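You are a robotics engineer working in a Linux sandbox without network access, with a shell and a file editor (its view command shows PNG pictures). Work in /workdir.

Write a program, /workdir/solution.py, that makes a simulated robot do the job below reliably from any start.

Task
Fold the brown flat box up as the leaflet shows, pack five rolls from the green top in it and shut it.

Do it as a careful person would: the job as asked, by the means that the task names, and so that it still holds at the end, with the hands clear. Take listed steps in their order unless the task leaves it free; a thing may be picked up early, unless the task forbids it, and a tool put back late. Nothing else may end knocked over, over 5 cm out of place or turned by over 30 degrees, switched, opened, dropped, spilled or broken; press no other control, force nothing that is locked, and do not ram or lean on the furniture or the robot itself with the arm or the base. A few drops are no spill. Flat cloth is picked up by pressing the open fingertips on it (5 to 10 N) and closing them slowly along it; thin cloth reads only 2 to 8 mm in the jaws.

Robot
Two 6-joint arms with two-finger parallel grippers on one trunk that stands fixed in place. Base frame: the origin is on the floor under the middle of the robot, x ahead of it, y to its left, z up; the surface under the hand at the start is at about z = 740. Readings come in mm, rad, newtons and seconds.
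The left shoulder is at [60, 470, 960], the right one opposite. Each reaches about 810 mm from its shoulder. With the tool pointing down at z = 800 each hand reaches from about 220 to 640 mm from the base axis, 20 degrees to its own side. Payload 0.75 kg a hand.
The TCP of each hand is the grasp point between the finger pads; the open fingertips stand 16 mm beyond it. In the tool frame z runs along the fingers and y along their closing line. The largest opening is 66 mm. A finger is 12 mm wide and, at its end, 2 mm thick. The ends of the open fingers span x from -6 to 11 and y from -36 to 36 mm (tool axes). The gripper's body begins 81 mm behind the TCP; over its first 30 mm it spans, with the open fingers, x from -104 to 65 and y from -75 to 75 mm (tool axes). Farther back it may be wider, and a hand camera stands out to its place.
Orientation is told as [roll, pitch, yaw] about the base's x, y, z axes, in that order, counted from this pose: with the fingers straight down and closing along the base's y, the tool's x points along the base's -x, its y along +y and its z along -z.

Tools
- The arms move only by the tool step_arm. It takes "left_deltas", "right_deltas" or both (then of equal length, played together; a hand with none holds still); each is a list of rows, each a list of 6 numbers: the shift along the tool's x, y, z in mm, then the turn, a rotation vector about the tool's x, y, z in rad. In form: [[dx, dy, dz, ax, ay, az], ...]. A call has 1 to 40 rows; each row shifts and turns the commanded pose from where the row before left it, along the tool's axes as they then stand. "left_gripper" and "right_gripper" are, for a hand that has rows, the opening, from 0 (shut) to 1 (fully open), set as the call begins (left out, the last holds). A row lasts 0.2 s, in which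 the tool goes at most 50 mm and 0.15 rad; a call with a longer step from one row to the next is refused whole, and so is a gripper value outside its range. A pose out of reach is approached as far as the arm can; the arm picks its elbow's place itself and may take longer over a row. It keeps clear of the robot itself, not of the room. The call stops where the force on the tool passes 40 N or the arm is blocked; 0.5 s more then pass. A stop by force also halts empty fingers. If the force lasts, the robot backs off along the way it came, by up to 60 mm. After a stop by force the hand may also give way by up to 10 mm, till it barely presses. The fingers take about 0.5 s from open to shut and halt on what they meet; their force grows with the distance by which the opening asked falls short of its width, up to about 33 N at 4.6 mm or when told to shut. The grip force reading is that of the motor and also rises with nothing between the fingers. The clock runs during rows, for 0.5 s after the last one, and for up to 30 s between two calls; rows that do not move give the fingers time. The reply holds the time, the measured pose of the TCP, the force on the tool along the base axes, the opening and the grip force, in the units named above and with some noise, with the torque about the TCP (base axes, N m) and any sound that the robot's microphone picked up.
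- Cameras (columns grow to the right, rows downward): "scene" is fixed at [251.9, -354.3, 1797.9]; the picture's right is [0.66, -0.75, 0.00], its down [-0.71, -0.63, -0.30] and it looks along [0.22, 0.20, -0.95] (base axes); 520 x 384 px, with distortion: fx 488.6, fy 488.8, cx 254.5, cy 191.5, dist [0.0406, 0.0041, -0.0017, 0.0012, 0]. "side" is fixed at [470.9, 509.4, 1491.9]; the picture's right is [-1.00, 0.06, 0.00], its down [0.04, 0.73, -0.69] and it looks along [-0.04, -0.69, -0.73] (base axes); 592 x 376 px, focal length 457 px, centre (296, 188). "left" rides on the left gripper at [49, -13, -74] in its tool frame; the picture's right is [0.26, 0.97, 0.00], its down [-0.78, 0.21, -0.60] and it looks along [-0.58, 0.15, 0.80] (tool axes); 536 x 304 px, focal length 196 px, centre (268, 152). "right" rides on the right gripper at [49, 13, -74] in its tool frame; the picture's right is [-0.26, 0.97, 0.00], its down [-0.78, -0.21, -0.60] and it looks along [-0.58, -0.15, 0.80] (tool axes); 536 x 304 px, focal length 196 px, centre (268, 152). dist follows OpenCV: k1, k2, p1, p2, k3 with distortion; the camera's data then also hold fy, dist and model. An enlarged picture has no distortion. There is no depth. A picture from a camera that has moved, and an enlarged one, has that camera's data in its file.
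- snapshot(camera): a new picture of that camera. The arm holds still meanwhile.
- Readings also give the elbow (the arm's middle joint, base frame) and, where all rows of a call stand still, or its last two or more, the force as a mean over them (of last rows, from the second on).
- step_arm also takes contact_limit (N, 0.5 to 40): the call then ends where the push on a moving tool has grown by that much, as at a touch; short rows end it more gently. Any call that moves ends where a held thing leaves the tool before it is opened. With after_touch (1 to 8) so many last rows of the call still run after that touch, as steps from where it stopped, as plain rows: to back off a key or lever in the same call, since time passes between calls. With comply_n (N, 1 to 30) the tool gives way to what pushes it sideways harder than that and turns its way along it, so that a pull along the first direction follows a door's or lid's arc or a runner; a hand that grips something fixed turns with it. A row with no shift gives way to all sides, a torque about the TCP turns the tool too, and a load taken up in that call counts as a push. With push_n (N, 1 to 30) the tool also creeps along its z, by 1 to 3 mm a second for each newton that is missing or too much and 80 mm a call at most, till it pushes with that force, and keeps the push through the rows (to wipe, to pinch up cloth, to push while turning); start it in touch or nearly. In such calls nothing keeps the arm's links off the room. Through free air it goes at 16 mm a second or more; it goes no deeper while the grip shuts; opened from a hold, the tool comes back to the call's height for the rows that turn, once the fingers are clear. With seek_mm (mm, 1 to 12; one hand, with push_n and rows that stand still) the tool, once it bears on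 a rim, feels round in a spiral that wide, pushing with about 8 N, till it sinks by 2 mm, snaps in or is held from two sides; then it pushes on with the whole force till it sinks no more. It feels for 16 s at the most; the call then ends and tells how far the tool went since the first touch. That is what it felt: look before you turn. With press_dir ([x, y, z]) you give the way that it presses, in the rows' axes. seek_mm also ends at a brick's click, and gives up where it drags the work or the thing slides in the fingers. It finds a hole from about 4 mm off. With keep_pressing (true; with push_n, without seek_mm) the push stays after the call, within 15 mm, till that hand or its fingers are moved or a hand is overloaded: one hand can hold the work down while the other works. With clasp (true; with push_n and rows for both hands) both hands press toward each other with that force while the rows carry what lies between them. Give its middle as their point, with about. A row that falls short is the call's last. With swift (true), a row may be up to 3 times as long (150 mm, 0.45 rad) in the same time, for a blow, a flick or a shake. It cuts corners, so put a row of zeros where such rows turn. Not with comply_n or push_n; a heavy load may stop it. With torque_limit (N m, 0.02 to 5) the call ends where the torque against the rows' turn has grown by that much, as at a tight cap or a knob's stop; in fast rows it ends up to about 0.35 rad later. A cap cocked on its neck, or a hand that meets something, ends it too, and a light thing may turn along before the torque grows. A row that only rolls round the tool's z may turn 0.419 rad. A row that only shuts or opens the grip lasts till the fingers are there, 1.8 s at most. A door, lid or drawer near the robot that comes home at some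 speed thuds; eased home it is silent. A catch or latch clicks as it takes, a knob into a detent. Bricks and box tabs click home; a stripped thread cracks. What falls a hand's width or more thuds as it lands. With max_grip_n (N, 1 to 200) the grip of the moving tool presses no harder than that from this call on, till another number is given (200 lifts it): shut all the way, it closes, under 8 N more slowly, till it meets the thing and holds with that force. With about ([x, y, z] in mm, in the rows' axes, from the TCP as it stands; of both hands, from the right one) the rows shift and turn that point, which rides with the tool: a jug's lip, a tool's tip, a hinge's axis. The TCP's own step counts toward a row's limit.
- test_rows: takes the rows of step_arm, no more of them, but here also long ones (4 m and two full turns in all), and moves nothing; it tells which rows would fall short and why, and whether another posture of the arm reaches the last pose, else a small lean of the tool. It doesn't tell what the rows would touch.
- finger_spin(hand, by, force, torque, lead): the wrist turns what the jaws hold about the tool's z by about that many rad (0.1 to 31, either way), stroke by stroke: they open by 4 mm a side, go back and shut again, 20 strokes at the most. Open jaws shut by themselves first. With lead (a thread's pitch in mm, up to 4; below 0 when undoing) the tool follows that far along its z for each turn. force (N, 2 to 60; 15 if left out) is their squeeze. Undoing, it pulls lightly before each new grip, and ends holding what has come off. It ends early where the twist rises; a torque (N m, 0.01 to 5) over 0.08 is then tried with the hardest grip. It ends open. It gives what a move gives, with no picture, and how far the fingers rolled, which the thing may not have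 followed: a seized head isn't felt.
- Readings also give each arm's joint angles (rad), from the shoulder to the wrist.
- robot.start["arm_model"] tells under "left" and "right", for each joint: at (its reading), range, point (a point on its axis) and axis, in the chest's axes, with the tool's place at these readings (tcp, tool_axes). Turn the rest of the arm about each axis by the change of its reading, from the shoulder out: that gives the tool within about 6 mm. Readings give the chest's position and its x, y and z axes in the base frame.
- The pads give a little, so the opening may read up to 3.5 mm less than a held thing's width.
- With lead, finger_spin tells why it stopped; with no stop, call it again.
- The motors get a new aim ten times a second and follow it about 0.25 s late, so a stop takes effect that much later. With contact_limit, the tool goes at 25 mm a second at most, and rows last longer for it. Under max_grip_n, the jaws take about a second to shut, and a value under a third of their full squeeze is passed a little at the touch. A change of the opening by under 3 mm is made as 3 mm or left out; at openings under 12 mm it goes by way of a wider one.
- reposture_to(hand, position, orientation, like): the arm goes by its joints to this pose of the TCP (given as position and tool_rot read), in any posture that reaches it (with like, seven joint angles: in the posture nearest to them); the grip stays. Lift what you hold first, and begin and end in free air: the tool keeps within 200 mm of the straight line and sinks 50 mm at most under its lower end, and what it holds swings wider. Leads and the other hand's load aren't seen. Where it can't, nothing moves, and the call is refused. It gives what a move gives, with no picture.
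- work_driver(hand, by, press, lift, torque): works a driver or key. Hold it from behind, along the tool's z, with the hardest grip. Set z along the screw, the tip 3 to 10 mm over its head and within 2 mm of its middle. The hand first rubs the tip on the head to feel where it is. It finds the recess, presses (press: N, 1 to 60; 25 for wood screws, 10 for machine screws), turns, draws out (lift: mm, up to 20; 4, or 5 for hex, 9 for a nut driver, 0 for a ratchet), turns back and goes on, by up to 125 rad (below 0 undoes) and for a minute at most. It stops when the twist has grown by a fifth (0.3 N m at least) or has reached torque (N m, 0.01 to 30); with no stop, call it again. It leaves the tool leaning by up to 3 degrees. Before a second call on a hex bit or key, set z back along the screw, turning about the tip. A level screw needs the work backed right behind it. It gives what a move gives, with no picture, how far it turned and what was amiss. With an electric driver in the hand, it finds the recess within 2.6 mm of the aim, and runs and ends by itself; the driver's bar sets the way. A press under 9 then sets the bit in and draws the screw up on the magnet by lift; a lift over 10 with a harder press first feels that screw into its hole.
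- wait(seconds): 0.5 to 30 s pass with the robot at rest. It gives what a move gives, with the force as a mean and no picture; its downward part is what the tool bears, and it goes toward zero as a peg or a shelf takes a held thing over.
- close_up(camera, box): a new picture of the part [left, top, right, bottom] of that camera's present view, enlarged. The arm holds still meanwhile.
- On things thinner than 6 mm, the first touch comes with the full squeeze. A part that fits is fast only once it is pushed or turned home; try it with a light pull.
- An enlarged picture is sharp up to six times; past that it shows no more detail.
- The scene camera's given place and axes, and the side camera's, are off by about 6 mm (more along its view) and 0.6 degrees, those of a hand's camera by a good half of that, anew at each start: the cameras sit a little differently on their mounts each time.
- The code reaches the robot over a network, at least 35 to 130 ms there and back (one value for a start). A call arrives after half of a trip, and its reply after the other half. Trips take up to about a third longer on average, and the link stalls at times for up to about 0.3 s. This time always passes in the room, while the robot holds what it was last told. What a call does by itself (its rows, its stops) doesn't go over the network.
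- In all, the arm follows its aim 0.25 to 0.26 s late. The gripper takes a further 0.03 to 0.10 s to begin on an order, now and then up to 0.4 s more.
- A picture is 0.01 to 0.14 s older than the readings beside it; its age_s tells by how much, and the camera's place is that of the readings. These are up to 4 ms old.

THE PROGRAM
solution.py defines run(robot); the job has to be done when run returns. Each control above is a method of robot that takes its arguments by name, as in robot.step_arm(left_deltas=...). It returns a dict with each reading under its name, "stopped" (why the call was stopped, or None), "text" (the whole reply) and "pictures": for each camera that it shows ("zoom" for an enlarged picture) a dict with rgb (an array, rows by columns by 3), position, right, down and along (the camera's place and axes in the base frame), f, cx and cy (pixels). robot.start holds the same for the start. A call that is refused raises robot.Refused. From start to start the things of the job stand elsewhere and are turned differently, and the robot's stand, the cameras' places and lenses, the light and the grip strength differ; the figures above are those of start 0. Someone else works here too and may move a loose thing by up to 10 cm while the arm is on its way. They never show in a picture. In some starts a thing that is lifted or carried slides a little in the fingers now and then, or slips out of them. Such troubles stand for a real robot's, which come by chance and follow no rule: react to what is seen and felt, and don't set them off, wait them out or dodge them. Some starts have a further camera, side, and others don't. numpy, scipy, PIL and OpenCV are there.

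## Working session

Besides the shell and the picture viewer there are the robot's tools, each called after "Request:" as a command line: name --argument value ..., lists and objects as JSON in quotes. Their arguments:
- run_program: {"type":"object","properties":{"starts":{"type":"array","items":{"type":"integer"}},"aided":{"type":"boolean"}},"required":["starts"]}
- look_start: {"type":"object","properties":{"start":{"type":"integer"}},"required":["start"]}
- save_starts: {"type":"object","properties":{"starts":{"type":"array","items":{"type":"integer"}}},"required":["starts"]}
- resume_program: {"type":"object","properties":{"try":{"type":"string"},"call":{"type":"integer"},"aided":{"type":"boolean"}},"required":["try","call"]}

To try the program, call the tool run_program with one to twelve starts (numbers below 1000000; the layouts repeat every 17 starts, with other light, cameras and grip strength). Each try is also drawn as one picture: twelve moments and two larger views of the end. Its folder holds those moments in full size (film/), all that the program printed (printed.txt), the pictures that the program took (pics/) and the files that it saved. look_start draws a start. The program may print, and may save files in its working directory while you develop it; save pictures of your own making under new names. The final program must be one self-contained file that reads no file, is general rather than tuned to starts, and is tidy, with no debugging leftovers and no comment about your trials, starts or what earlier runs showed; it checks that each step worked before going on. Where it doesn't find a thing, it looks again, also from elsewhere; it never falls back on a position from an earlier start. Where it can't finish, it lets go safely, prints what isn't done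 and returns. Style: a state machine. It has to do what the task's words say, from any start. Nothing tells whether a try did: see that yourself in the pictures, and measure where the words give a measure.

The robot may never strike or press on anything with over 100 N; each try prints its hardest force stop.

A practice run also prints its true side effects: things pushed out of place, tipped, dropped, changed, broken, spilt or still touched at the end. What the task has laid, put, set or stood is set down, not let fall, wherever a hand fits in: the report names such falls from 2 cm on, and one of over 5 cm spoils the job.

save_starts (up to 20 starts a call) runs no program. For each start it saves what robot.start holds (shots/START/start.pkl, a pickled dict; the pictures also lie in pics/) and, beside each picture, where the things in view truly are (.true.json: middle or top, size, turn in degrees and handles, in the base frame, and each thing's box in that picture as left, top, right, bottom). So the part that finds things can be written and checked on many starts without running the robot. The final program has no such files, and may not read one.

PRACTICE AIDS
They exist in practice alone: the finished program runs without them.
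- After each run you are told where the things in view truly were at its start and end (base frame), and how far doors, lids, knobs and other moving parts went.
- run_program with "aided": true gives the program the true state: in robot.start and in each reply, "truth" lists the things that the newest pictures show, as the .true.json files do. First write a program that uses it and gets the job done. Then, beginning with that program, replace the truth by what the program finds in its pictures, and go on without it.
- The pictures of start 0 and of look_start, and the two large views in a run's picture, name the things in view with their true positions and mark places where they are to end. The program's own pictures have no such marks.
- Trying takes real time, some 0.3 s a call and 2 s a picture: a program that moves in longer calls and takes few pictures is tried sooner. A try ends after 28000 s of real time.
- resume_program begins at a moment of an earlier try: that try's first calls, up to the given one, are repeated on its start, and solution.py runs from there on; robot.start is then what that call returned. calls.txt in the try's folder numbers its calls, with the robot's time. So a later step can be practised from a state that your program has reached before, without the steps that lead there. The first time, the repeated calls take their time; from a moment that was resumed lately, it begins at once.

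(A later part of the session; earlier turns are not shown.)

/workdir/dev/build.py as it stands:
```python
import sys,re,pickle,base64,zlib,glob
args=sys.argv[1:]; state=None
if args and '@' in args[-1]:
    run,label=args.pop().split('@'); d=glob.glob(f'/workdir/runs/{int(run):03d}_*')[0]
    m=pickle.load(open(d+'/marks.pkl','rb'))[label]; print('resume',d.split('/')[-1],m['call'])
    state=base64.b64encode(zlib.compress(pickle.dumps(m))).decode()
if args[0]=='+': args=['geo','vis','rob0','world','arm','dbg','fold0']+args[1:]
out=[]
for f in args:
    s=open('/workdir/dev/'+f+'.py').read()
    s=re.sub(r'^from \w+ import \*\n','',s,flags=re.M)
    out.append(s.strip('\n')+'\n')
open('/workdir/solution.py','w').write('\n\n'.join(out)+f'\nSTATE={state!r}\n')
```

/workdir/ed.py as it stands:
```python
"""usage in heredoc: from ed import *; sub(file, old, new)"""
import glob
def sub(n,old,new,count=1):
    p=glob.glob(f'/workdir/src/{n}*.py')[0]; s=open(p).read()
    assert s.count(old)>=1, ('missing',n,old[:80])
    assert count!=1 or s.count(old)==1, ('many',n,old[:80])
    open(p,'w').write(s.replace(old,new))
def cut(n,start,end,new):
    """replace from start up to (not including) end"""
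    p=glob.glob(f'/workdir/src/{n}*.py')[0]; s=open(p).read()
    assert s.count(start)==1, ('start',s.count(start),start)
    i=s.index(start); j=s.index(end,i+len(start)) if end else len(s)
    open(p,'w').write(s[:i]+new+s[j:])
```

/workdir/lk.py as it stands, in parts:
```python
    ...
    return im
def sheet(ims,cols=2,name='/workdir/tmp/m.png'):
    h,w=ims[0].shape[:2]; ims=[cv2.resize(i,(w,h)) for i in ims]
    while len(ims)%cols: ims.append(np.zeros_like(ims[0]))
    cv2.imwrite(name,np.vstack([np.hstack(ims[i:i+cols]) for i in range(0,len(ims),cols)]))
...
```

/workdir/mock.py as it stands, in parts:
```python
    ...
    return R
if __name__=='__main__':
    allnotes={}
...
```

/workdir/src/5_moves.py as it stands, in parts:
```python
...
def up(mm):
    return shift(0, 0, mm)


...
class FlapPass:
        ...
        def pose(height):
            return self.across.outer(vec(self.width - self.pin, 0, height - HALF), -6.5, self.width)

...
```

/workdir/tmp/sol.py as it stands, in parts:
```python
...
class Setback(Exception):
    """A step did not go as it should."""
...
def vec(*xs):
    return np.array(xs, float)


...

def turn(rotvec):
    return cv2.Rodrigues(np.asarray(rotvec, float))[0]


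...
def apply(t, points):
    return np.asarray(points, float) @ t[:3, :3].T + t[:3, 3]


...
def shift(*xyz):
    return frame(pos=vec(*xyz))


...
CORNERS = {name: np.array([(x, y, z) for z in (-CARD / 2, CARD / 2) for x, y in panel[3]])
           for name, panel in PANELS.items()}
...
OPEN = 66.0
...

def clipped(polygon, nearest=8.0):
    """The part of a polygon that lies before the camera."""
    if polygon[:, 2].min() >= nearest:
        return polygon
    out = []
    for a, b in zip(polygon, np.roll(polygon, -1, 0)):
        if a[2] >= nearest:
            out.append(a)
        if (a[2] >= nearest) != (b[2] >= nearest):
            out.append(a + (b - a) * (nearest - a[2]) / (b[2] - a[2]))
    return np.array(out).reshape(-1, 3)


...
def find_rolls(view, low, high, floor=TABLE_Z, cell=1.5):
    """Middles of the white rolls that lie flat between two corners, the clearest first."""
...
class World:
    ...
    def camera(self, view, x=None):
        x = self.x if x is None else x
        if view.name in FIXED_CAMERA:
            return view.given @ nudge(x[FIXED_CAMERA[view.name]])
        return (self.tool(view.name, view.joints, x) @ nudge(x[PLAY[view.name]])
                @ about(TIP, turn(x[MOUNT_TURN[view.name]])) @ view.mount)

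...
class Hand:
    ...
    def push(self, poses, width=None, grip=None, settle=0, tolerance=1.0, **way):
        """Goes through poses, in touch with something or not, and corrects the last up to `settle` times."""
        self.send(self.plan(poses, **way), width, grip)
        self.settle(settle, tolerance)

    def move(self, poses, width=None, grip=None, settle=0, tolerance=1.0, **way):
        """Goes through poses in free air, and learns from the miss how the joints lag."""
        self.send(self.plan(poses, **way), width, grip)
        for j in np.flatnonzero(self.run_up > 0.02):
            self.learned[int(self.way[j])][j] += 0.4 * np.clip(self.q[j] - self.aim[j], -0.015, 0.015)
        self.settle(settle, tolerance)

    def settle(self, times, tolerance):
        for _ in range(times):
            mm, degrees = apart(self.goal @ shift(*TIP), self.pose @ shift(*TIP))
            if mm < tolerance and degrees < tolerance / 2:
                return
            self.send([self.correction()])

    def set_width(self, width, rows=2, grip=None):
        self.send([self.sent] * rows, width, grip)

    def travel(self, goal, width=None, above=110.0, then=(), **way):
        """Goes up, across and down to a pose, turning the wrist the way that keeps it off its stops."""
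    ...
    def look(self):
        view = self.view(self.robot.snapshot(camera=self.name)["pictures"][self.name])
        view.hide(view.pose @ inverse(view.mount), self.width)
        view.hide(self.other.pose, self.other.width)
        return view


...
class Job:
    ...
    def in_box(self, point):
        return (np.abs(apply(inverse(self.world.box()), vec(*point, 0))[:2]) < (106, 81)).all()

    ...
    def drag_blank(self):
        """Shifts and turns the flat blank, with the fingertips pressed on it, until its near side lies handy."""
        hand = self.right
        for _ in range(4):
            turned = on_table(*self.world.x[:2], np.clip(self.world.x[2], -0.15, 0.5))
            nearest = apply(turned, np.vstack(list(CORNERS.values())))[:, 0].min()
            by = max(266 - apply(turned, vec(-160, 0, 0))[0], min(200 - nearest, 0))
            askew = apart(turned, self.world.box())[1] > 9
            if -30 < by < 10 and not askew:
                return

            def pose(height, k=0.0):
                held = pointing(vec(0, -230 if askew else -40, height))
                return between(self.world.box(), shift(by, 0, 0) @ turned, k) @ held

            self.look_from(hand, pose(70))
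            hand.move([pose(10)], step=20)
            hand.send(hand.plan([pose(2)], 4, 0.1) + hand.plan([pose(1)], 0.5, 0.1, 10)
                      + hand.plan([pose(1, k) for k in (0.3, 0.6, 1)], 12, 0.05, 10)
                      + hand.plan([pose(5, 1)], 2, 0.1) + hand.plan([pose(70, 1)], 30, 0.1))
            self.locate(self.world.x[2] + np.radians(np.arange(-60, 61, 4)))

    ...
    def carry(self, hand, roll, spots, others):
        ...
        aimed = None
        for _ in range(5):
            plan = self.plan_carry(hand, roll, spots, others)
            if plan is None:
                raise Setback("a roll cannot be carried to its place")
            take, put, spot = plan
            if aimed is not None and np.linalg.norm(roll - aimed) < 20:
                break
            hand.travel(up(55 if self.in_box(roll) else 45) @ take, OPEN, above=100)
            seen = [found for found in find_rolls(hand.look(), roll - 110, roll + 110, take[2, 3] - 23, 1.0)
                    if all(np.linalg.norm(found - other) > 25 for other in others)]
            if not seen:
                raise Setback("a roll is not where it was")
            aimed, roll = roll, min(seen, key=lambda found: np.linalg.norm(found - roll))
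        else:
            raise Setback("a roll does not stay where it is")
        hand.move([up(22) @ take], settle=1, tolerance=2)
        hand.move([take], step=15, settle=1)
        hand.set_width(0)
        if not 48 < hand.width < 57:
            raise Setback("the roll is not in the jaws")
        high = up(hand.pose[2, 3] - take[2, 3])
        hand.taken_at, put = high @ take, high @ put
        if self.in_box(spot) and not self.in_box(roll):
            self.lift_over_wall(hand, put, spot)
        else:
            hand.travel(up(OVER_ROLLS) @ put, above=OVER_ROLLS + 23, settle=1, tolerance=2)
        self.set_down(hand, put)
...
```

```bash
cd /workdir; sed -n 560,840p src/6_job.py; cat src/dev.py build.py sum.sh
```

```text
                continue
            left, right = (np.linalg.norm(self.rolls[index] - SHOULDER[name][:2]) for name in ("left", "right"))
            if left > max(right, 680):
                self.park(self.left)
                self.shift_roll(self.right, index, lambda spot: spot[0] > 330,
                                lambda spot: np.linalg.norm(spot - (380, -10)))
                self.park(self.right)
            self.shift_roll(self.left, index, lambda spot: self.is_aside(spot, 12),
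                            lambda spot: 5 * abs(spot[1] - 210) + spot[0])

    # ---- states

    def survey(self):
        self.locate(np.radians(np.arange(-180, 180, 4)))
        self.calibrate(self.right, vec(0, -70, 0), (((-60, -50, 115), 80, 0, 0), ((-20, 70, 95), 110, 20, -90),
                                                    ((-100, 40, 95), -140, 18, -130)))
        self.park(self.right)
        self.calibrate(self.left, vec(0, 150, 0), (((-20, 90, 115), -80, 20, 0), ((-90, 70, 95), -60, 15, -45),
                                                   ((20, 70, 90), -70, 35, 50)))
        return "clear"

    def clear(self):
        for _ in range(3):
            self.list_rolls()
            if len(self.rolls) < ROLLS:
                raise Setback(f"only {len(self.rolls)} rolls are to be seen")
            if all(self.is_aside(roll) for roll in self.rolls):
                return "near_side"
            self.put_rolls_aside()
        raise Setback("the rolls do not stay aside")

    def near_side(self):
        self.park(self.left)
        if self.world.fold("near side") < 30:
            self.drag_blank()
        self.fold_flap("near side", 78, 148)
        return "far_side"

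    def far_side(self):
        self.bring(SIDES_PLACE)
        self.fold_flap("far side", 78, 148)
        return "lip"

    def lip(self):
        self.bring(SIDES_PLACE, 35, 12)
        self.fold_flap("rim", 20, 64)
        return "back_ears"

    def back_ears(self):
        self.turn_ears_in(self.right, "back")
        return "front_ears"

    def front_ears(self):
        self.turn_ears_in(self.left, "front")
        return "front_wall"

    def front_wall(self):
        self.bring(FOLDING_PLACE, 30, 10)
        for _ in range(4):
            front, lip = self.look_at_front()
            if lip > 150:
                self.unpin()
                self.right.travel(self.world.box() @ pointing(vec(88, -60, 110), 90, 24, 180))
                self.hold_front(LOCKING_HOLD, -22)
                return "lock"
            if front > 26:
                return "lip_over"
            self.pin(self.right)
            self.lift_front(front, max(lip, 15))
        raise Setback("the front wall does not stay up")

    def lip_over(self):
        self.roll_lip_over()
        self.push_lip_down()
        return "lock"

    def lock(self):
        if self.clicks < 2:
            self.press_tabs_home()
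        self.let_front_go()
        front, lip = self.look_at_front()
        if front < 84 or lip < 150 or self.clicks < 2:
            raise Setback("the front wall has not locked")
        self.world.expect(LOCKED, 1)
        return "lid_flaps"

    def lid_flaps(self):
        self.park(self.left)
        for name, (enough, last) in LID_FLAPS.items():
            if self.world.fold(name) < enough - 6:
                self.bring(on_table(418, -110), 60 if name != "near wing" or self.world.x[0] > 408 else 8, 10)
                self.fold_flap(name, enough, last)
        return "to_rolls"

    def to_rolls(self):
        if self.packing_place is None:
            self.packing_place = on_table(395, min([60] + [roll[1] - 148 for roll in self.rolls]))
        if self.box_is_at(self.packing_place, 40, 12):
            return "back_wall"
        if self.world.x[1] < -60:
            self.bring(FOLDING_PLACE, 50, 10)
            self.right.travel(self.world.box() @ pointing(vec(0, -220, 110), 90, 20), OPEN)
        self.hold_front(-40, -22, 30)
        start, held = self.world.box(), self.left.goal
        self.left.push([up(1) @ between(start, self.packing_place, k) @ inverse(start) @ held for k in (0.3, 0.6, 1)],
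                       step=15, settle=1)
        self.world.moved_to(self.packing_place)
        self.let_front_go()
        self.observe(self.left)
        if not self.box_is_at(self.packing_place, 30, 10):
            raise Setback("the box does not come to the rolls")
        return "back_wall"

    def back_wall(self):
        for _ in range(3):
            if self.look_at_lid()[0] > 15:
                self.park(self.right)
                return "pack"
            self.crease_back()
        raise Setback("the lid does not stay off the top")

    def crease_back(self):
        """Tips the empty box forward, goes under the lid and raises it once, so that it stays off the top."""
        left, right = self.left, self.right
        self.hold_front(0, 0)
        across, box, held = Across(right, "back"), self.world.box(), left.goal
        right.travel(across.inner(vec(250, 0, 40), -45, 20), 20, above=150)

        def tipped(angle):
            return box @ about(vec(0, 83, 0), turn_deg(-EX, angle)) @ inverse(box) @ held

        left.push([tipped(angle) for angle in (5, 10, 17)], twist=0.06)
        right.push([paddle(across, back, lid, width=20) for back, lid in ((14, 0), (20, 2), (25, 4))], step=16)
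        left.push([tipped(angle) for angle in (12, 6, 0)], twist=0.06, press=3)
        rise = (33, 7), (42, 9), (52, 11), (62, 12), (72, 12), (80, 12)
        right.push([paddle(across, back, lid, width=20) for back, lid in rise], step=14)
        right.push([paddle(across, back, lid, width=20) for back, lid in rise[-2::-1] + ((22, 3), (12, 0))]
                   + [across.inner(vec(260, 0, 45), -45, 20)], step=20)
        self.let_front_go()
        self.world.expect({"back": 24, "lid": 0}, 8)

    def look_at_lid(self):
        """Gives the folds of the back wall and of the lid."""
        self.look_from(self.right, self.world.box() @ pointing(vec(-150, -170, 200), 20, 5), LID_OPTIONS, above=200)
        return self.world.fold("back"), self.world.fold("lid")

    def pack(self):
        for _ in range(ROLLS + 3):
            inside = self.rolls_in_box()
            seats = {seat: apply(self.world.box(), vec(*seat, 0))[:2] for seat in ROLL_SEATS}
            self.packed = [seat for seat in self.packed if any(np.linalg.norm(seats[seat] - roll) < 14 for roll in inside)]
            if len(self.packed) == ROLLS:
                return "shut"
            strays = [roll for roll in inside if all(np.linalg.norm(seats[seat] - roll) >= 14 for seat in self.packed)]
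            if not (strays or self.rolls):
                self.list_rolls()
            if not (strays or self.rolls):
                raise Setback("a roll is missing")
            seat = next(seat for seat in ROLL_SEATS if seat not in self.packed)
            for roll in strays or self.rolls:
                others = [other for other in inside + self.rolls if other is not roll]
                if self.plan_carry(self.left, roll, [seats[seat]], others):
                    break
            self.rolls = [other for other in self.rolls if other is not roll]
            self.carry(self.left, roll, [seats[seat]], others)
            self.packed.append(seat)
        raise Setback("the rolls do not stay in their places")

    def shut(self):
        back, lid = self.look_at_lid()
        if lid < 25 and not self.box_is_at(self.packing_place, 45, 15):
            return "to_rolls"
        front, behind = Across(self.left, "front"), Across(self.right, "back")
        self.look_from(self.left, poke(front, 125, 80, -35))
        self.left.move([poke(front, 100, 42), poke(front, 83, 42)], 0, step=12, settle=1)
        self.right.travel(behind.inner(vec(260, 0, 45), -45, 20), 20, above=200)
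        if lid < 25:
            self.swing_lid_up(behind, back + 0.7 * lid - 9)
        else:
            self.push_back_wall_up(behind, back, lid)
        for rise in (36, 30, 25):
            reached = self.lower_lid(behind, rise)
        if reached > 33:
            raise Setback("the lid's wings do not go in")
        self.tuck_in(front, behind, reached)
        for rise in (7, 3):
            self.lower_lid(behind, rise)
        off = paddle(behind, 90, 84, 48)
        self.right.send(self.right.plan([off], 1, 0.1) + self.right.plan([off @ shift(0, 0, -70)], 20, 0.1))
        self.world.expect({"back": 88, "lid": 90, "tuck": 88, "near wing": 88, "far wing": 88,
                           "near back ear": 90, "far back ear": 90}, 2)
        return "check"

    def check(self):
        hand = self.left

        def pose(height):
            return self.world.box() @ pointing(vec(0, 55, height), 0, 0, 90)

        self.park(self.right)
        for least in (-9, 3, 6):
            self.look_from(hand, self.world.box() @ pointing(vec(-30, 150, 110), -70, 10), LID_OPTIONS)
            gap = 180 - self.world.fold("back") - self.world.fold("lid")
            if gap > 14:
                break
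            if gap < least:
                self.park()
                return "done"
            hand.travel(pose(100), 50)
            hand.move([pose(90)], step=10, settle=1)
            hand.push([pose(60), pose(54)], step=4, press=2 + max(least, 0), settle=2)
            hand.send(hand.plan([pose(60)], 2, 0.1) + hand.plan([pose(110)], 25, 0.1))
        raise Setback("the lid does not stay shut")

    def let_go(self):
        """Sets down what is carried, opens both hands and lifts them clear."""
        self.pinning = None
        for hand in (self.left, self.right):
            hand.drop_plans()
            back, hand.taken_at = hand.taken_at, None
            if back is not None and hand.width > 46:
                hand.travel(up(30) @ back, above=90)
                self.set_down(hand, back)
            elif hand.pose[2, 3] < TABLE_Z + 130:
                hand.set_width(min(max(hand.width + 12, 30), OPEN), grip=FULL_GRIP)
                hand.move([hand.pose @ shift(0, 0, -75)], step=15)

    def recover(self, unsure):
        """Lets go, finds the box again and measures the folds that were being worked on."""
        self.let_go()
        guesses = LID_GUESSES if LID_OPTIONS in unsure else [{}]
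        self.locate(self.world.x[2] + np.radians(np.arange(-45, 46, 3)), guesses)
        if unsure:
            view = self.box_view()
            for options in unsure:
                self.world.see(view, options, reach=24)


Step = collections.namedtuple("Step", "words retry unsure")
STEPS = {
    "survey": Step("finding the box", "survey", []),
    "clear": Step("putting the rolls aside", "clear", []),
    "near_side": Step("folding up the near side", "near_side", [options_for("near side")]),
    "far_side": Step("folding up the far side", "far_side", [options_for("far side")]),
    "lip": Step("creasing the front wall's lip", "lip", [FRONT_OPTIONS]),
    "back_ears": Step("turning in the back ears", "back_ears", [options_for(ear) for ear in EARS["back"]]),
    "front_ears": Step("turning in the front ears", "front_ears", [options_for(ear) for ear in EARS["front"]]),
    "front_wall": Step("folding up the front wall", "front_wall", [FRONT_OPTIONS]),
    "lip_over": Step("folding the lip over", "front_wall", [LOCK_OPTIONS]),
    "lock": Step("locking the front wall", "front_wall", [LOCK_OPTIONS]),
    "lid_flaps": Step("folding the lid's flaps", "lid_flaps", [options_for(flap) for flap in LID_FLAPS]),
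    "to_rolls": Step("bringing the box to the rolls", "to_rolls", []),
    "back_wall": Step("creasing the back wall", "back_wall", [LID_OPTIONS]),
    "pack": Step("packing the rolls", "to_rolls", []),
    "shut": Step("shutting the lid", "shut", [LID_OPTIONS, options_for("tuck")]),
    "check": Step("pressing the lid home", "shut", [LID_OPTIONS, options_for("tuck")]),
}
TRIES = 6


def run(robot, job=None, state="survey"):
    job = job or Job(robot)
    setbacks, failed = collections.Counter(), None
    while state != "done" and max(setbacks.values(), default=0) < TRIES:
        try:
            if failed:
                job.recover(STEPS[failed].unsure)
            failed = None
            state = getattr(job, state)()
        except (Setback, robot.Refused) as trouble:
            failed = failed or state
            print(f"Setback in {STEPS[failed].words}: {trouble}")
            setbacks[failed] += 1
            state = STEPS[failed].retry
    if state == "done":
        print("The box is folded, packed with five rolls and shut.")
        return
    with contextlib.suppress(Setback, robot.Refused):
        job.let_go()
        job.park()
    print("Not done:", ", ".join(step.words for step in list(STEPS.values())[list(STEPS).index(state):]))
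# ================= DEV HOOKS =================
import sys,pickle,base64,zlib,time,traceback,copy
np.set_printoptions(linewidth=200,suppress=True,precision=1)
SHORT={'right side':'near side','left side':'far side','right front ear':'near front ear','left front ear':'far front ear','right back ear':'near back ear','left back ear':'far back ear','front wall':'front','wall top':'rim','inner wall':'inner','back wall':'back','lid':'lid','lid flap':'tuck','right lid wing':'near wing','left lid wing':'far wing'}
def truth(reply):
    out={}
    for t in reply.get('truth',None) or []:
        n=t['name']
        if n=='brown flat box': out['box']=(*t['centre'],(t['yaw']+360)%360-180,t['tilt'])
        elif 'now' in t and n.startswith('brown'): out[SHORT.get(n[15:],n[15:])]=t['now']
        elif n=='roll': out.setdefault('rolls',[]).append((*t['centre'],t.get('tilt',0)))
    return out
def brief(n): return ''.join(w[0] for w in n.split()).upper() if ' ' in n else n
LOGF=open('log.txt','w'); LOOKF=open('looks.pkl','wb'); MARKS={}; G={}
def log(*a): print(*a,file=LOGF); LOGF.flush()
def where():
    f=sys._getframe(2); names=[]
    while f and len(names)<2:
        n=f.f_code.co_name
        if n not in ('send','push','move','settle','set_width','travel','g','dev_send','look','observe','look_from','dev_see','wrapped','<lambda>','scene_view'): names.append(f'{n}:{f.f_lineno}')
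        f=f.f_back
    return names[0]
def tline(tr):
    b=tr.get('box')
    return ' '.join(f'{brief(k)}={v:.0f}' for k,v in sorted(tr.items()) if k not in('box','rolls') and abs(v)>0.6)+(f' box {b[0]:.0f} {b[1]:.0f} {b[3]:.0f}'+(f' UP {b[2]:.0f} {b[4]}' if b[2]>742 or b[4]>1 else '') if b else '')
class Counted:
    def __init__(self,robot,n=0): self._r=robot; self.n=n; self.start=robot.start; self.Refused=robot.Refused; self.last=robot.start; self.picture=None
    def __getattr__(self,k):
        f=getattr(self._r,k)
        def g(**kw):
            self.n+=1
            r=self.last=f(**kw)
            if 'left_ft_force' in r:
                if r['stopped']: log('   stop;',r['stopped'],'forces before',G.get('F'),'after',r['left_ft_force'],r['right_ft_force'])
                G['F']=r['left_ft_force'],r['right_ft_force']
            if k in('snapshot','close_up'): self.picture=list(r['pictures'].values())[0]
            if k=='step_arm':
                name='left' if 'left_deltas' in kw else 'right'; job=G['job']; hand=getattr(job,name)
                q=joints_for(name,pose_read(r,name),hand.aim); q=hand.q if q is None else q
                B=inverse(job.world.box()); T=B@job.world.tool(name,q); w=r[name+'_width']
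                tip=apply(T,TIP); miss=tip-apply(B@hand.goal,TIP); F=B[:3,:3]@np.array(r[name+'_ft_force'])
                f0=lambda v:','.join(f'{x:.0f}' for x in v)
                extra=' '.join(f'[{kk[:60]}: {str(v)[:75]}]' for kk,v in r.items() if (kk not in self.start and kk!='truth' and 'joints allow' not in kk and 'mean force' not in kk and 'stops so far' not in kk and 'stopped in' not in kk) or (kk=='stopped' and v))
                log(f"{self.n} {r['t']:.0f}s {where()} {name[0].upper()}{len(kw[name+'_deltas'])} tip {f0(tip)} miss {f0(miss)} w{w:.0f} g{r[name+'_grasp_force']:.0f} F{f0(F)} |",tline(truth(r)),extra)
            return r
        return g
_see=World.see
def dev_see(self,view,options=(),reach=12,earlier=()):
    R=G['robot']; tr=truth(R.last); before=dict(x=self.x.copy(),cov=self.cov.copy()); t0=time.time()
    ok=_see(self,view,options,reach,earlier); f=self.folds(); b=tr.get('box')
    p={k:(cv2.imencode('.png',np.ascontiguousarray(v[:,:,::-1]))[1] if k=='rgb' else v) for k,v in R.picture.items()}
    pickle.dump(dict(n=R.n,where=where(),name=view.name,picture=p,hidden=np.packbits(view.hidden),joints=view.joints,mount=getattr(view,'mount',None),options=list(options),reach=reach,earlier=len(earlier),truth=tr,ok=ok,after=self.x.copy(),**before),LOOKF); LOOKF.flush()
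    errs=' '.join(f'{brief(k)}={f[k]:.0f}/{tr[k]:.0f}' for k in HINGES if k in tr and (abs(f[k]-tr[k])>3 or (options and k in options[0]))) if tr else ' '.join(f'{brief(k)}={v:.0f}' for k,v in f.items() if abs(v)>0.6)
    log(f"{R.n} SEE {view.name} {where()} {'ok' if ok else 'FAIL'} clash {outline_clash(view,self.box_in(view),panel_frames(f)):.2f} {time.time()-t0:.1f}s box",
        f'{self.x[0]:.0f} {self.x[1]:.0f} {math.degrees(self.x[2]):.1f}', 'err',vec(self.x[0]-b[0],self.x[1]-b[1],math.degrees(self.x[2])-b[3]) if b else '',errs)
    if OPTS.get('truth')=='1' and tr:
        bad={k:tr[k] for k in HINGES if k in tr and abs(f[k]-tr[k])>5}
        if bad or not ok:
            self.x,self.cov=before['x'],before['cov']
            self.expect({k:tr[k] for k in HINGES if k in tr and (abs(tr[k]-self.fold(k))>2 or k in bad)},1.0)
            if b and not ok and view.name!='scene':
                for i,(v,s) in enumerate(((b[0],3),(b[1],3),(math.radians(b[3]),0.02))): self.reset(i,v,s)
            ok2=_see(self,view,(),reach); log('    truth used',list(bad),ok2); ok=ok2 or bool(b)
    return ok
World.see=dev_see
def snapshot_job(job):
    d={k:v for k,v in job.__dict__.items() if k not in('robot','world','left','right','scene','pinning')}
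    hands={h.name:{k:v for k,v in h.__dict__.items() if k not in('robot','world','other')} for h in (job.left,job.right)}
    scene={k:v for k,v in job.scene.__dict__.items() if not(isinstance(v,np.ndarray) and v.size>100)}
    return copy.deepcopy(dict(job=d,hands=hands,world=job.world.__dict__,scene=scene,pinning=job.pinning.name if job.pinning else None))
def restore_job(m,robot):
    job=Job.__new__(Job); job.__dict__.update(m['job']); job.robot=robot; job.world=World(); job.world.__dict__.update(m['world'])
    for n,d in m['hands'].items():
        h=Hand.__new__(Hand); h.__dict__.update(d); h.robot,h.world=robot,job.world; h.__dict__.setdefault("taken_at",None); setattr(job,n,h)
    job.left.other,job.right.other=job.right,job.left
    job.scene=View.__new__(View); job.scene.__dict__.update(m['scene']); job.pinning=getattr(job,m['pinning']) if m['pinning'] else None
    return job
def fingerprint(r):
    if 'right_position' in r: return np.array([*r['left_position'],*r['right_position'],r['t']])
    p=list(r['pictures'].values())[0]; return np.array([*p['position'],p['f'],p['cx'],p['cy'],p['rgb'].mean()])
def mismatch(m,r):
    if 'right_position' in r: return sum(np.abs(m['hands'][h]['reading'][:3,3]-r[h+'_position']).sum() for h in SHOULDER)
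    return np.abs(m['print']-fingerprint(r)).sum()
def mark(label,state=None):
    key=f"{label}.{G['robot'].n}"; MARKS[key]=dict(snapshot_job(G['job']),call=G['robot'].n,state=state or label,print=fingerprint(G['robot'].last))
    pickle.dump(MARKS,open('marks.pkl','wb')); log('=== MARK',key,f"real {time.time()-G['t0']:.0f}")
class Enough(Exception): pass
def wrap_state(name):
    f=getattr(Job,name)
    def wrapped(self):
        mark(name)
        if name==OPTS.get('stop'): raise Enough()
        try: return f(self)
        except (Setback,G['robot'].Refused) as e:
            log('!!! SETBACK',name,e,' <- '.join(f'{x.name}:{x.lineno}' for x in traceback.extract_tb(e.__traceback__)[:0:-1]))
            G['setbacks']=G.get('setbacks',0)+1
            if G['setbacks']>int(OPTS.get('setbacks',99)): raise Enough()
            raise
    setattr(Job,name,wrapped)
def shot(name,centre=(0,0,30),half=190):
    job=G['job']; job.scene_view(apply(job.world.box(),[np.array(centre)+half*vec(np.cos(a),np.sin(a),0) for a in np.arange(0,6.28,0.5)]))
    cv2.imwrite(name+'.png',G['robot'].picture['rgb'][:,:,::-1]); log('SHOT',name,tline(truth(G['robot'].last)),np.round(truth(G['robot'].last).get('rolls',[])).tolist())
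real_run=run
def run(robot):
    G['t0']=time.time()
    for n in STEPS: wrap_state(n)
    if STATE and robot.start.get("t",1)>0:
        m=min(pickle.loads(zlib.decompress(base64.b64decode(STATE))),key=lambda m:mismatch(m,robot.start)); R=G['robot']=Counted(robot,m['call']); job=restore_job(m,R); state=OPTS.get('state',m['state'])
    else:
        R=G['robot']=Counted(robot); job=Job(R); state='survey'
    G['job']=job; log('start keys',list(robot.start)[:5])
    try:
        if 'experiment' in globals(): experiment(job)
        else: real_run(R,job,state)
    except Enough: pass
    except Exception: log(traceback.format_exc()[-700:]); print(traceback.format_exc()[-300:])
    shot('end'); log('END real',round(time.time()-G['t0']),'offsets',*(np.degrees(job.world.x[s]) for s in JOINT_OFFSET.values()))
    print('calls',R.n,'setbacks',G.get('setbacks',0)); print(' '*2600)
#!/usr/bin/env python3
"""build.py final | dev [RUN@label] [K=V ...]"""
import sys,glob,pickle,base64,zlib,os
args=sys.argv[1:]
parts=[open(f).read().strip('\n') for f in sorted(glob.glob('/workdir/src/[0-9]_*.py'))]
src='\n\n\n'.join(parts)+'\n'
open('/workdir/tmp/sol.py','w').write(src)
if not args: sys.exit()
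if args[0]=='dev':
    state=None; opts={}; ms=[]
    for a in args[1:]:
        if '=' in a: k,v=a.split('=',1); opts[k]=v
        elif '@' in a:
            run,label=a.split('@'); run,_,st=run.partition('/'); d=glob.glob(f'/workdir/runs/{int(run):03d}_'+(f'start{st}' if st else '*'))[0]
            marks=pickle.load(open(d+'/marks.pkl','rb'))
            key=[k for k in marks if k==label] or [k for k in marks if k.startswith(label)]
            m=marks[key[0]]; print('resume',d.split('/')[-1],key[0],m['call'])
            ms.append(m); state=base64.b64encode(zlib.compress(pickle.dumps(ms))).decode()
    src+=f'\n\nSTATE={state!r}\nOPTS={opts!r}\n'+open('/workdir/src/dev.py').read()
    if 'extra' in opts: src+='\n\n'+open('/workdir/src/'+opts['extra']+'.py').read()
open('/workdir/solution.py','w').write(src)
#!/bin/bash
# sum.sh : setbacks and end of the newest batch
./v.sh "SETBACK|SHOT|Error|Trace" "FBE|NBE|NFE|FFE" 400 | sed -E 's/stopped in row ([0-9]+) \((left|right) hand\): the force[^;]*; the commanded pose is now the measured one/FORCE \2/; s/!!! SETBACK/!/; s/\[\[.*//' | cut -c1-170
```

```bash
cd /workdir; cat pk.sh; ./pk.sh 117_start183 8 | cut -c1-220; ls runs/117_start183/; sed -n 728,740p runs/117_start183/calls.txt | cut -c1-200
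```

```text
#!/bin/bash
# pk.sh dir [before] [after]: lines round pack setbacks
grep -B${2:-8} -A${3:-0} "SETBACK ${S:-pack}" runs/$1/log.txt | sed -E 's/ (FBE|NBE|NFE|FFE|FS|NS|front|inner|rim|FW|NW|tuck|back|lid)=[-0-9/]+//g; s/^([0-9]+) [0-9]+s /\1 /; s/:[0-9]{4}//g' | cut -c1-${C:-140}
728 let_front_go L3 tip -0,78,81 miss -0,0,0 w34 g0 F-0,1,-7 | box 400 65 0 
729 look_at_lid R17 tip -151,-171,199 miss -1,-1,-1 w66 g0 F-4,-10,-2 | box 400 65 0 
730 SEE right look_at_lid ok clash 0.01 2.3s box 394 64 0.8 err [-6.5 -1.5  0.8]
731 park R14 tip -104,-662,243 miss 1,0,-1 w66 g0 F-7,5,-5 | box 400 65 0 
=== MARK pack.731 real 618
732 rolls_in_box L14 tip -40,83,126 miss 0,-2,1 w66 g0 F10,-9,-3 | box 400 65 0 
733 SEE left rolls_in_box ok clash 0.01 0.3s box 395 64 0.7 err [-5.3 -0.5  0.7]
734 carry L8 tip -107,144,52 miss -0,1,0 w66 g0 F2,0,6 | box 400 65 0 
!!! SETBACK pack a roll is not where it was carry <- pack
calls.txt
end.png
film
film.png
log.txt
looks.pkl
marks.pkl
pics
printed.txt
solution.py
728 1158.1 s step_arm
729 1162.2 s step_arm
730 1162.3 s snapshot
731 1167.0 s step_arm
732 1170.4 s step_arm
733 1170.5 s snapshot
734 1173.0 s step_arm
735 1173.1 s snapshot
736 1174.2 s step_arm
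737 1175.8 s step_arm
738 1179.4 s step_arm
739 1179.5 s snapshot
740 1183.3 s step_arm
```

```bash
cd /workdir; ls runs/117_start183/pics | grep png | tr '\n' ' ' | cut -c1-2500; echo; grep -c "" runs/117_start183/calls.txt; grep -n -E "snapshot|close_up" runs/117_start183/calls.txt | awk '{print $1}' | cut -d: -f2 | tr '\n' ' '
```

```text
000_left.png 000_right.png 000_scene.png 000_side.png 004_scene.png 006_right.png 009_right.png 011_right.png 015_left.png 018_left.png 020_left.png 023_zoom.png 025_left.png 028_left.png 043_left.png 059_left.png 075_left.png 090_zoom.png 092_left.png 096_right.png 101_scene.png 103_right.png 105_right.png 108_right.png 129_right.png 131_right.png 133_right.png 154_right.png 156_right.png 158_right.png 182_right.png 184_right.png 186_right.png 193_right.png 195_right.png 197_right.png 200_right.png 218_right.png 221_right.png 223_right.png 240_right.png 242_right.png 245_right.png 265_right.png 267_right.png 269_right.png 292_right.png 294_right.png 296_right.png 304_right.png 306_right.png 308_right.png 310_right.png 331_right.png 333_right.png 335_right.png 355_right.png 357_right.png 359_right.png 366_right.png 374_right.png 388_right.png 391_right.png 405_right.png 414_left.png 428_left.png 430_left.png 445_left.png 447_left.png 455_left.png 482_right.png 497_right.png 508_left.png 511_right.png 518_right.png 520_right.png 522_right.png 524_right.png 542_right.png 544_right.png 546_right.png 568_right.png 570_right.png 572_right.png 590_right.png 592_right.png 594_right.png 597_right.png 599_right.png 614_right.png 616_right.png 618_right.png 635_right.png 637_right.png 639_right.png 662_right.png 664_right.png 666_right.png 687_right.png 689_right.png 691_right.png 711_right.png 713_right.png 715_right.png 717_right.png 719_right.png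 735_right.png 737_right.png 739_right.png 759_right.png 761_right.png 764_left.png 772_left.png 774_right.png 776_left.png 789_right.png 792_left.png 794_left.png 798_scene.png 800_right.png 803_left.png 805_left.png 811_zoom.png 819_left.png 821_left.png 828_zoom.png 836_left.png 838_left.png 846_zoom.png 854_left.png 856_left.png 863_zoom.png 871_left.png 873_zoom.png 875_left.png 877_left.png 883_zoom.png 891_left.png 893_right.png 896_left.png 927_left.png 937_left.png 939_zoom.png 

877
3 5 7 9 12 14 16 18 20 22 35 48 61 73 75 78 82 84 86 88 106 108 110 128 130 132 153 155 157 163 165 167 169 186 188 190 206 208 210 229 231 233 254 256 258 265 267 269 271 290 292 294 313 315 317 323 331 344 346 360 368 381 383 397 399 406 432 447 457 460 467 469 471 473 490 492 494 515 517 519 537 539 541 543 545 560 562 564 580 582 584 606 608 610 631 633 635 654 656 658 660 662 678 680 682 701 703 706 714 716 718 730 733 735 739 741 744 746 752 760 762 769 777 779 786 794 796 803 811 813 815 817 823 831 833 835 866 875 877 
```

```bash
cd /workdir; cat > pic.py <<'E'
#!/usr/bin/env python3
"""pic.py RUN/START:CALL ... -> tmp/m.png"""
import sys,glob,cv2,numpy as np,os
def path(spec):
    rs,call=spec.split(':'); run,st=rs.split('/'); d=glob.glob(f'/workdir/runs/{int(run):03d}_start{st}')[0]
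    calls=[int(l.split()[0]) for l in open(d+'/calls.txt') if 'snapshot' in l or 'close_up' in l]
    pics=sorted([p for p in glob.glob(d+'/pics/*.png') if not os.path.basename(p).startswith('000')],key=lambda p:int(os.path.basename(p).split('_')[0]))
    return pics[calls.index(int(call))]
if __name__=='__main__':
    ims=[]
    for s in sys.argv[1:]:
        p=path(s); print(p); im=cv2.imread(p); im=cv2.resize(im,(536,int(im.shape[0]*536/im.shape[1]))); c=np.zeros((400,536,3),np.uint8); c[:min(400,im.shape[0])]=im[:400]; cv2.putText(c,s,(5,395),0,0.6,(255,255,255),1); ims.append(c)
    if len(ims)%2 and len(ims)>1: ims.append(np.zeros_like(ims[0]))
    cv2.imwrite('/workdir/tmp/m.png',ims[0] if len(ims)==1 else np.vstack([np.hstack(ims[i:i+2]) for i in range(0,len(ims),2)]))
E
grep -n -E "snapshot|close_up" runs/117_start182/calls.txt | awk '{print $1}' | cut -d: -f2 | tail -28 | tr '\n' ' '; ./pk.sh 117_start182 6; python3 pic.py 117/183:733 117/183:735 117/183:739 117/183:744
```

```text
836 838 845 853 855 857 861 863 866 868 874 882 884 890 897 899 906 913 915 917 919 926 934 936 938 971 980 982 850 set_down L1 tip 47,-45,9 miss -1,-0,-2 w60 g0 F16,-21,-6 | box 391 19 -1 
851 set_down L3 tip 50,-45,84 miss 1,-1,5 w60 g0 F0,0,-7 | box 391 19 -1 
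852 rolls_in_box L8 tip -40,83,124 miss 0,-2,-1 w66 g0 F9,-12,-2 | box 391 19 -1 
853 SEE left rolls_in_box ok clash 0.01 0.1s box 394 20 0.1 err [2.7 1.1 1.1]
854 carry L8 tip -42,187,54 miss 0,-1,2 w66 g0 F2,-1,5 | box 391 19 -1 
856 carry L9 tip -46,210,53 miss 0,-0,1 w66 g0 F2,-1,4 | box 391 19 -1 
!!! SETBACK pack a roll is not where it was carry <- pack
/workdir/runs/117_start183/pics/792_left.png
/workdir/runs/117_start183/pics/794_left.png
/workdir/runs/117_start183/pics/798_scene.png
/workdir/runs/117_start183/pics/803_left.png
```

View /workdir/tmp/m.png

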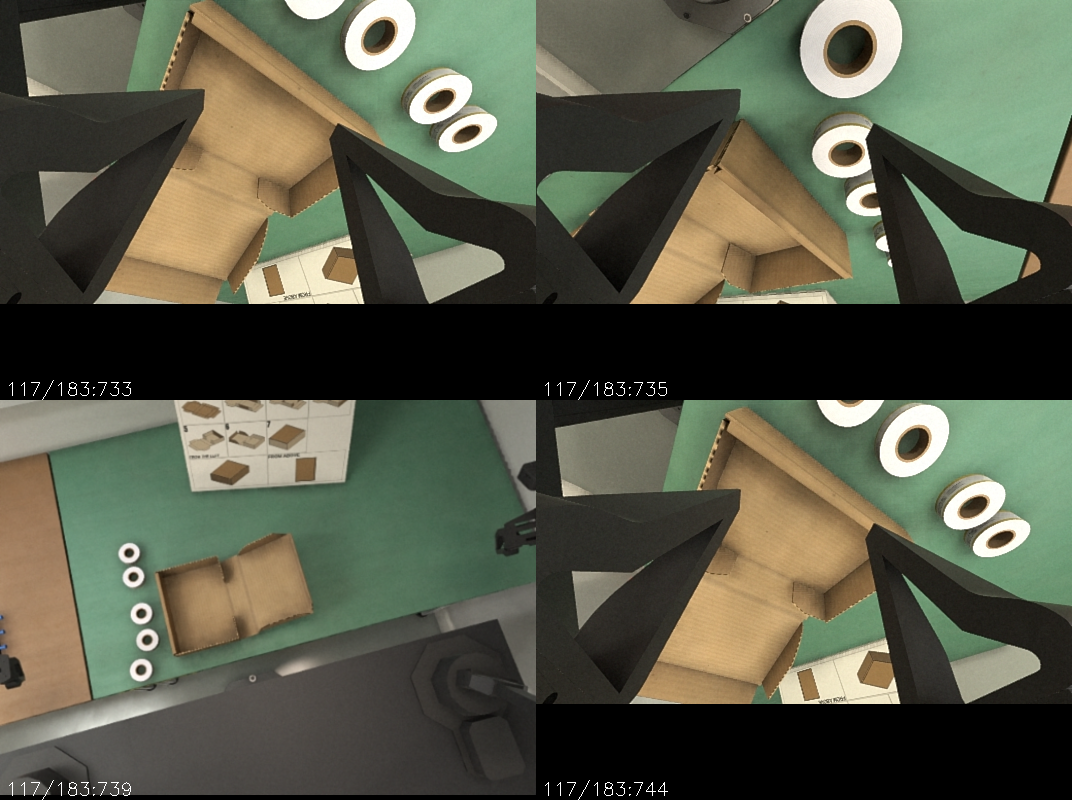

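```bash
cd /workdir; ./pk.sh 115_start202 7 | cut -c1-150; echo; ./pk.sh 115_start214 5; echo; ./pk.sh 115_start182 7; for r in 115_start202 115_start214 115_start182; do grep -n -E "snapshot|close_up" runs/$r/calls.txt | awk '{print $1}' | cut -d: -f2 | tail -36 | tr '\n' ' '; echo; done
```

```text
715 look_at_lid R17 tip -149,-170,200 miss 1,0,0 w66 g0 F-4,-9,-1 | box 393 25 1 
716 SEE right look_at_lid ok clash 0.01 1.4s box 399 24 0.9 err [ 5.6 -1.1 -0.1]
717 park R14 tip -112,-622,245 miss -1,0,1 w66 g0 F-8,4,-5 | box 393 25 1 
=== MARK pack.717 real 606
718 rolls_in_box L14 tip -41,83,127 miss -1,-2,2 w66 g0 F11,-11,-0 | box 393 25 1 
719 SEE left rolls_in_box ok clash 0.01 0.3s box 398 25 0.6 err [ 4.8 -0.5 -0.4]
720 carry L14 tip -67,184,55 miss 1,-0,3 w66 g0 F2,-3,4 | box 393 25 1 
!!! SETBACK pack a roll cannot be carried to its place carry <- pack
--
729 rolls_in_box L14 tip -41,85,125 miss -1,-0,-0 w66 g0 F-8,11,-2 | box 393 25 1 
730 SEE left rolls_in_box ok clash 0.01 0.3s box 398 24 0.7 err [ 5.2 -0.7 -0.3]
731 carry L8 tip -113,146,54 miss 2,-1,2 w66 g0 F3,-2,4 | box 393 25 1 
733 carry L1 tip -115,149,30 miss 2,0,1 w66 g0 F1,-2,5 | box 393 25 1 
734 carry L2 tip -111,144,20 miss 6,-4,13 w66 g0 F-4,6,28 | box 393 25 1 
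   stop; stopped in row 1 (left hand): the force on the tool passed its limit at 43 N (the readings are from after the stop); the commanded 
735 carry L1 tip -110,143,21 miss 6,-5,13 w66 g0 F-1,1,6 | box 393 25 1 [stopped: stopped in row 1 (left hand): the force on the tool passed
!!! SETBACK pack stopped in row 1 (left hand): the force on the tool passed its limit at 43 N (the readings are from after the stop); the co

836 park R14 tip -117,-622,246 miss 1,1,2 w66 g0 F-7,4,-5 | box 406 27 1 
=== MARK pack.836 real 660
837 rolls_in_box L14 tip -39,83,126 miss 1,-2,1 w66 g0 F11,-12,-1 | box 406 27 1 
838 SEE left rolls_in_box ok clash 0.01 0.2s box 403 26 1.0 err [-3.1 -1.4  0. ]
839 carry L8 tip -52,144,55 miss 3,2,3 w66 g0 F2,-3,4 | box 406 27 1 
!!! SETBACK pack a roll cannot be carried to its place carry <- pack

744 SEE left rolls_in_box ok clash 0.01 0.1s box 393 20 -0.8 err [2.5 1.8 1.2]
745 carry L8 tip -44,184,57 miss 2,-2,5 w66 g0 F2,-2,4 | box 391 18 -2 
747 carry L1 tip -42,189,31 miss 1,-1,2 w66 g0 F2,-3,4 | box 391 18 -2 
748 carry L1 tip -43,190,28 miss 1,-0,-1 w66 g0 F1,-2,5 | box 391 18 -2 
749 carry L2 tip -42,192,8 miss 1,2,1 w66 g0 F2,-2,5 | box 391 18 -2 
750 carry L1 tip -43,191,6 miss -0,1,-1 w66 g0 F-5,6,4 | box 391 18 -2 
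751 carry L2 tip -43,191,6 miss 0,1,-1 w0 g18 F-5,6,2 | box 391 18 -2 
!!! SETBACK pack the roll is not in the jaws carry <- pack
691 699 701 703 716 719 721 725 727 730 732 740 742 745 747 753 761 763 768 776 778 785 792 794 796 798 804 812 814 820 828 830 832 865 874 876 
785 787 805 807 810 818 820 822 835 838 840 844 846 849 851 857 865 867 873 881 883 889 897 899 906 913 915 917 919 925 933 935 937 971 980 982 
657 659 678 680 683 691 693 695 708 711 713 719 727 729 736 744 746 755 757 760 762 768 776 778 783 790 792 794 796 802 810 812 814 846 855 857 
```

```bash
cd /workdir; python3 pic.py 115/202:721 115/202:732 115/214:840 115/182:746 117/182:855 117/182:857
```

```text
/workdir/runs/115_start202/pics/779_left.png
/workdir/runs/115_start202/pics/790_left.png
/workdir/runs/115_start214/pics/900_left.png
/workdir/runs/115_start182/pics/804_left.png
/workdir/runs/117_start182/pics/915_left.png
/workdir/runs/117_start182/pics/917_left.png
```

View /workdir/tmp/m.png

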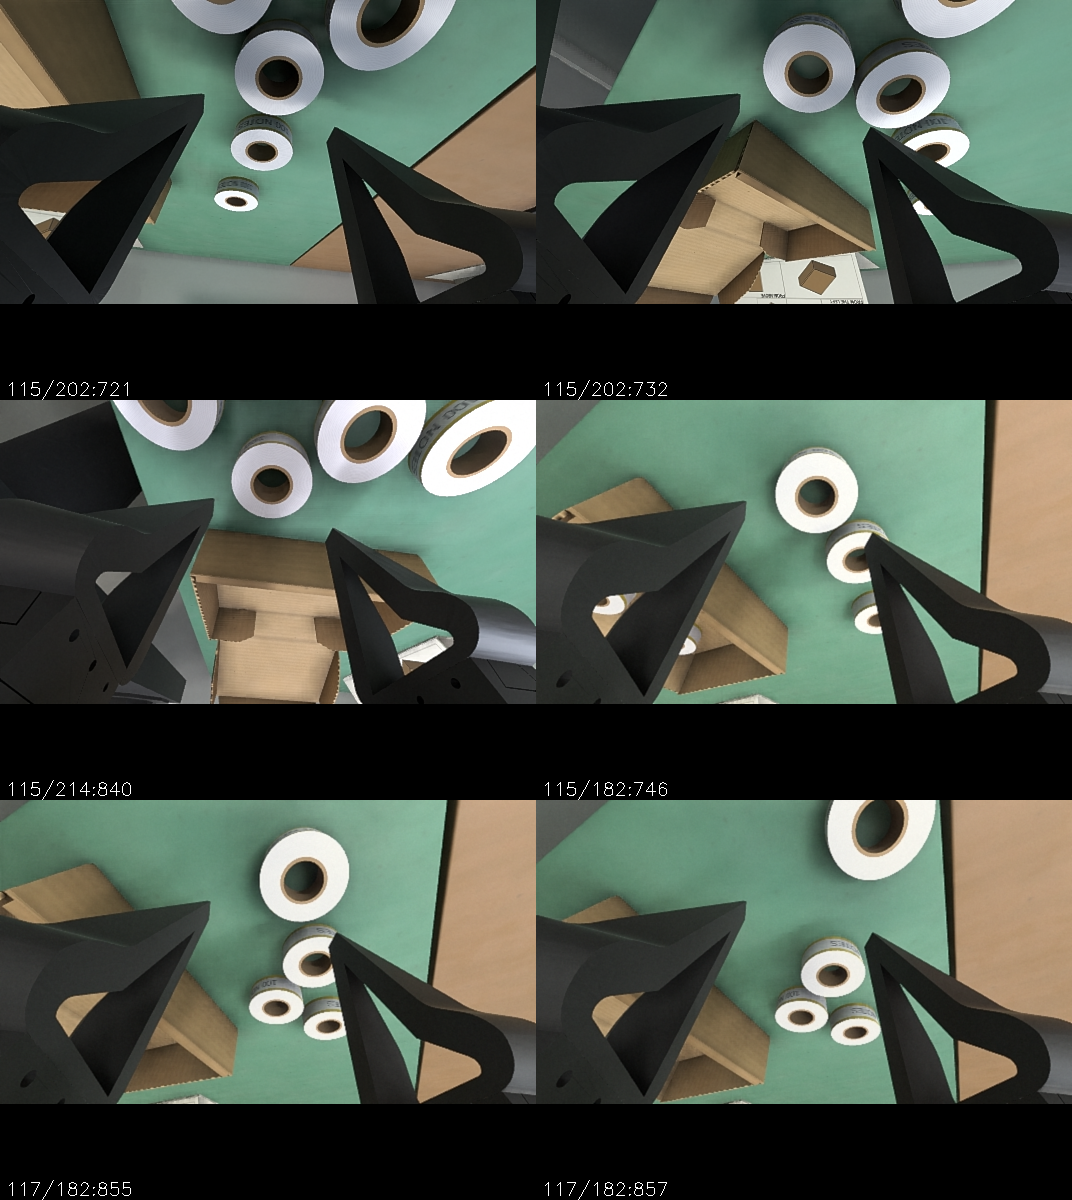

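```bash
cd /workdir; cp -r src src_122; python3 - <<'E'
from ed import *
sub(6,'''            hand.travel(up(55 if self.in_box(roll) else 45) @ take, OPEN, above=100)
            seen = [found for found in find_rolls(hand.look(), roll - 110, roll + 110, take[2, 3] - 23, 1.0)
                    if all(np.linalg.norm(found - other) > 25 for other in others)]
            if not seen:
                raise Setback("a roll is not where it was")
            aimed, roll = roll, min(seen, key=lambda found: np.linalg.norm(found - roll))
''','''            hand.travel(up(58) @ take @ shift(0 if self.in_box(roll) else 14, 0, 0), OPEN, above=100)
            seen = find_rolls(hand.look(), roll - 110, roll + 110, take[2, 3] - 23, 1.0)
            others = [nearest(seen, other, 25) for other in others]
            seen = [found for found in seen if all(np.linalg.norm(found - other) > 25 for other in others)]
            if not seen:
                raise Setback("a roll is not where it was")
            aimed, roll = roll, nearest(seen, roll)
''')
sub(6,'''        hand.move([up(22) @ take], settle=1, tolerance=2)
        hand.move([take], step=15, settle=1)
        hand.set_width(0)
''','''        hand.move([up(50) @ take, up(22) @ take], settle=1, tolerance=2)
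        hand.push([take], step=15)
        if hand.pose[2, 3] > take[2, 3] + 9:
            raise Setback("something is in the fingers' way")
        hand.settle(1, 1.0)
        hand.set_width(0)
''')
sub(1,'''def turn(rotvec):''','''def nearest(points, to, within=math.inf):
    """The point nearest to another, or that one itself if none lies within a distance of it."""
    near = [point for point in points if np.linalg.norm(point - to) < within]
    return min(near, key=lambda point: np.linalg.norm(point - to), default=to)


def turn(rotvec):''')
sub(6,'''            nearest = apply(turned, np.vstack(list(CORNERS.values())))[:, 0].min()
            by = max(266 - apply(turned, vec(-160, 0, 0))[0], min(200 - nearest, 0))''','''            least_x = apply(turned, np.vstack(list(CORNERS.values())))[:, 0].min()
            by = max(266 - apply(turned, vec(-160, 0, 0))[0], min(200 - least_x, 0))''')
sub(2,'''def clipped(polygon, nearest=8.0):
    """The part of a polygon that lies before the camera."""
    if polygon[:, 2].min() >= nearest:
        return polygon
    out = []
    for a, b in zip(polygon, np.roll(polygon, -1, 0)):
        if a[2] >= nearest:
            out.append(a)
        if (a[2] >= nearest) != (b[2] >= nearest):
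            out.append(a + (b - a) * (nearest - a[2]) / (b[2] - a[2]))''','''def clipped(polygon, depth=8.0):
    """The part of a polygon that lies before the camera."""
    if polygon[:, 2].min() >= depth:
        return polygon
    out = []
    for a, b in zip(polygon, np.roll(polygon, -1, 0)):
        if a[2] >= depth:
            out.append(a)
        if (a[2] >= depth) != (b[2] >= depth):
            out.append(a + (b - a) * (depth - a[2]) / (b[2] - a[2]))''')
E
grep -n "nearest" src/*.py; ./build.py dev truth=0 setbacks=6
```

```text
src/1_geometry.py:52:def nearest(points, to, within=math.inf):
src/1_geometry.py:53:    """The point nearest to another, or that one itself if none lies within a distance of it."""
src/6_job.py:499:            others = [nearest(seen, other, 25) for other in others]
src/6_job.py:503:            aimed, roll = roll, nearest(seen, roll)
```

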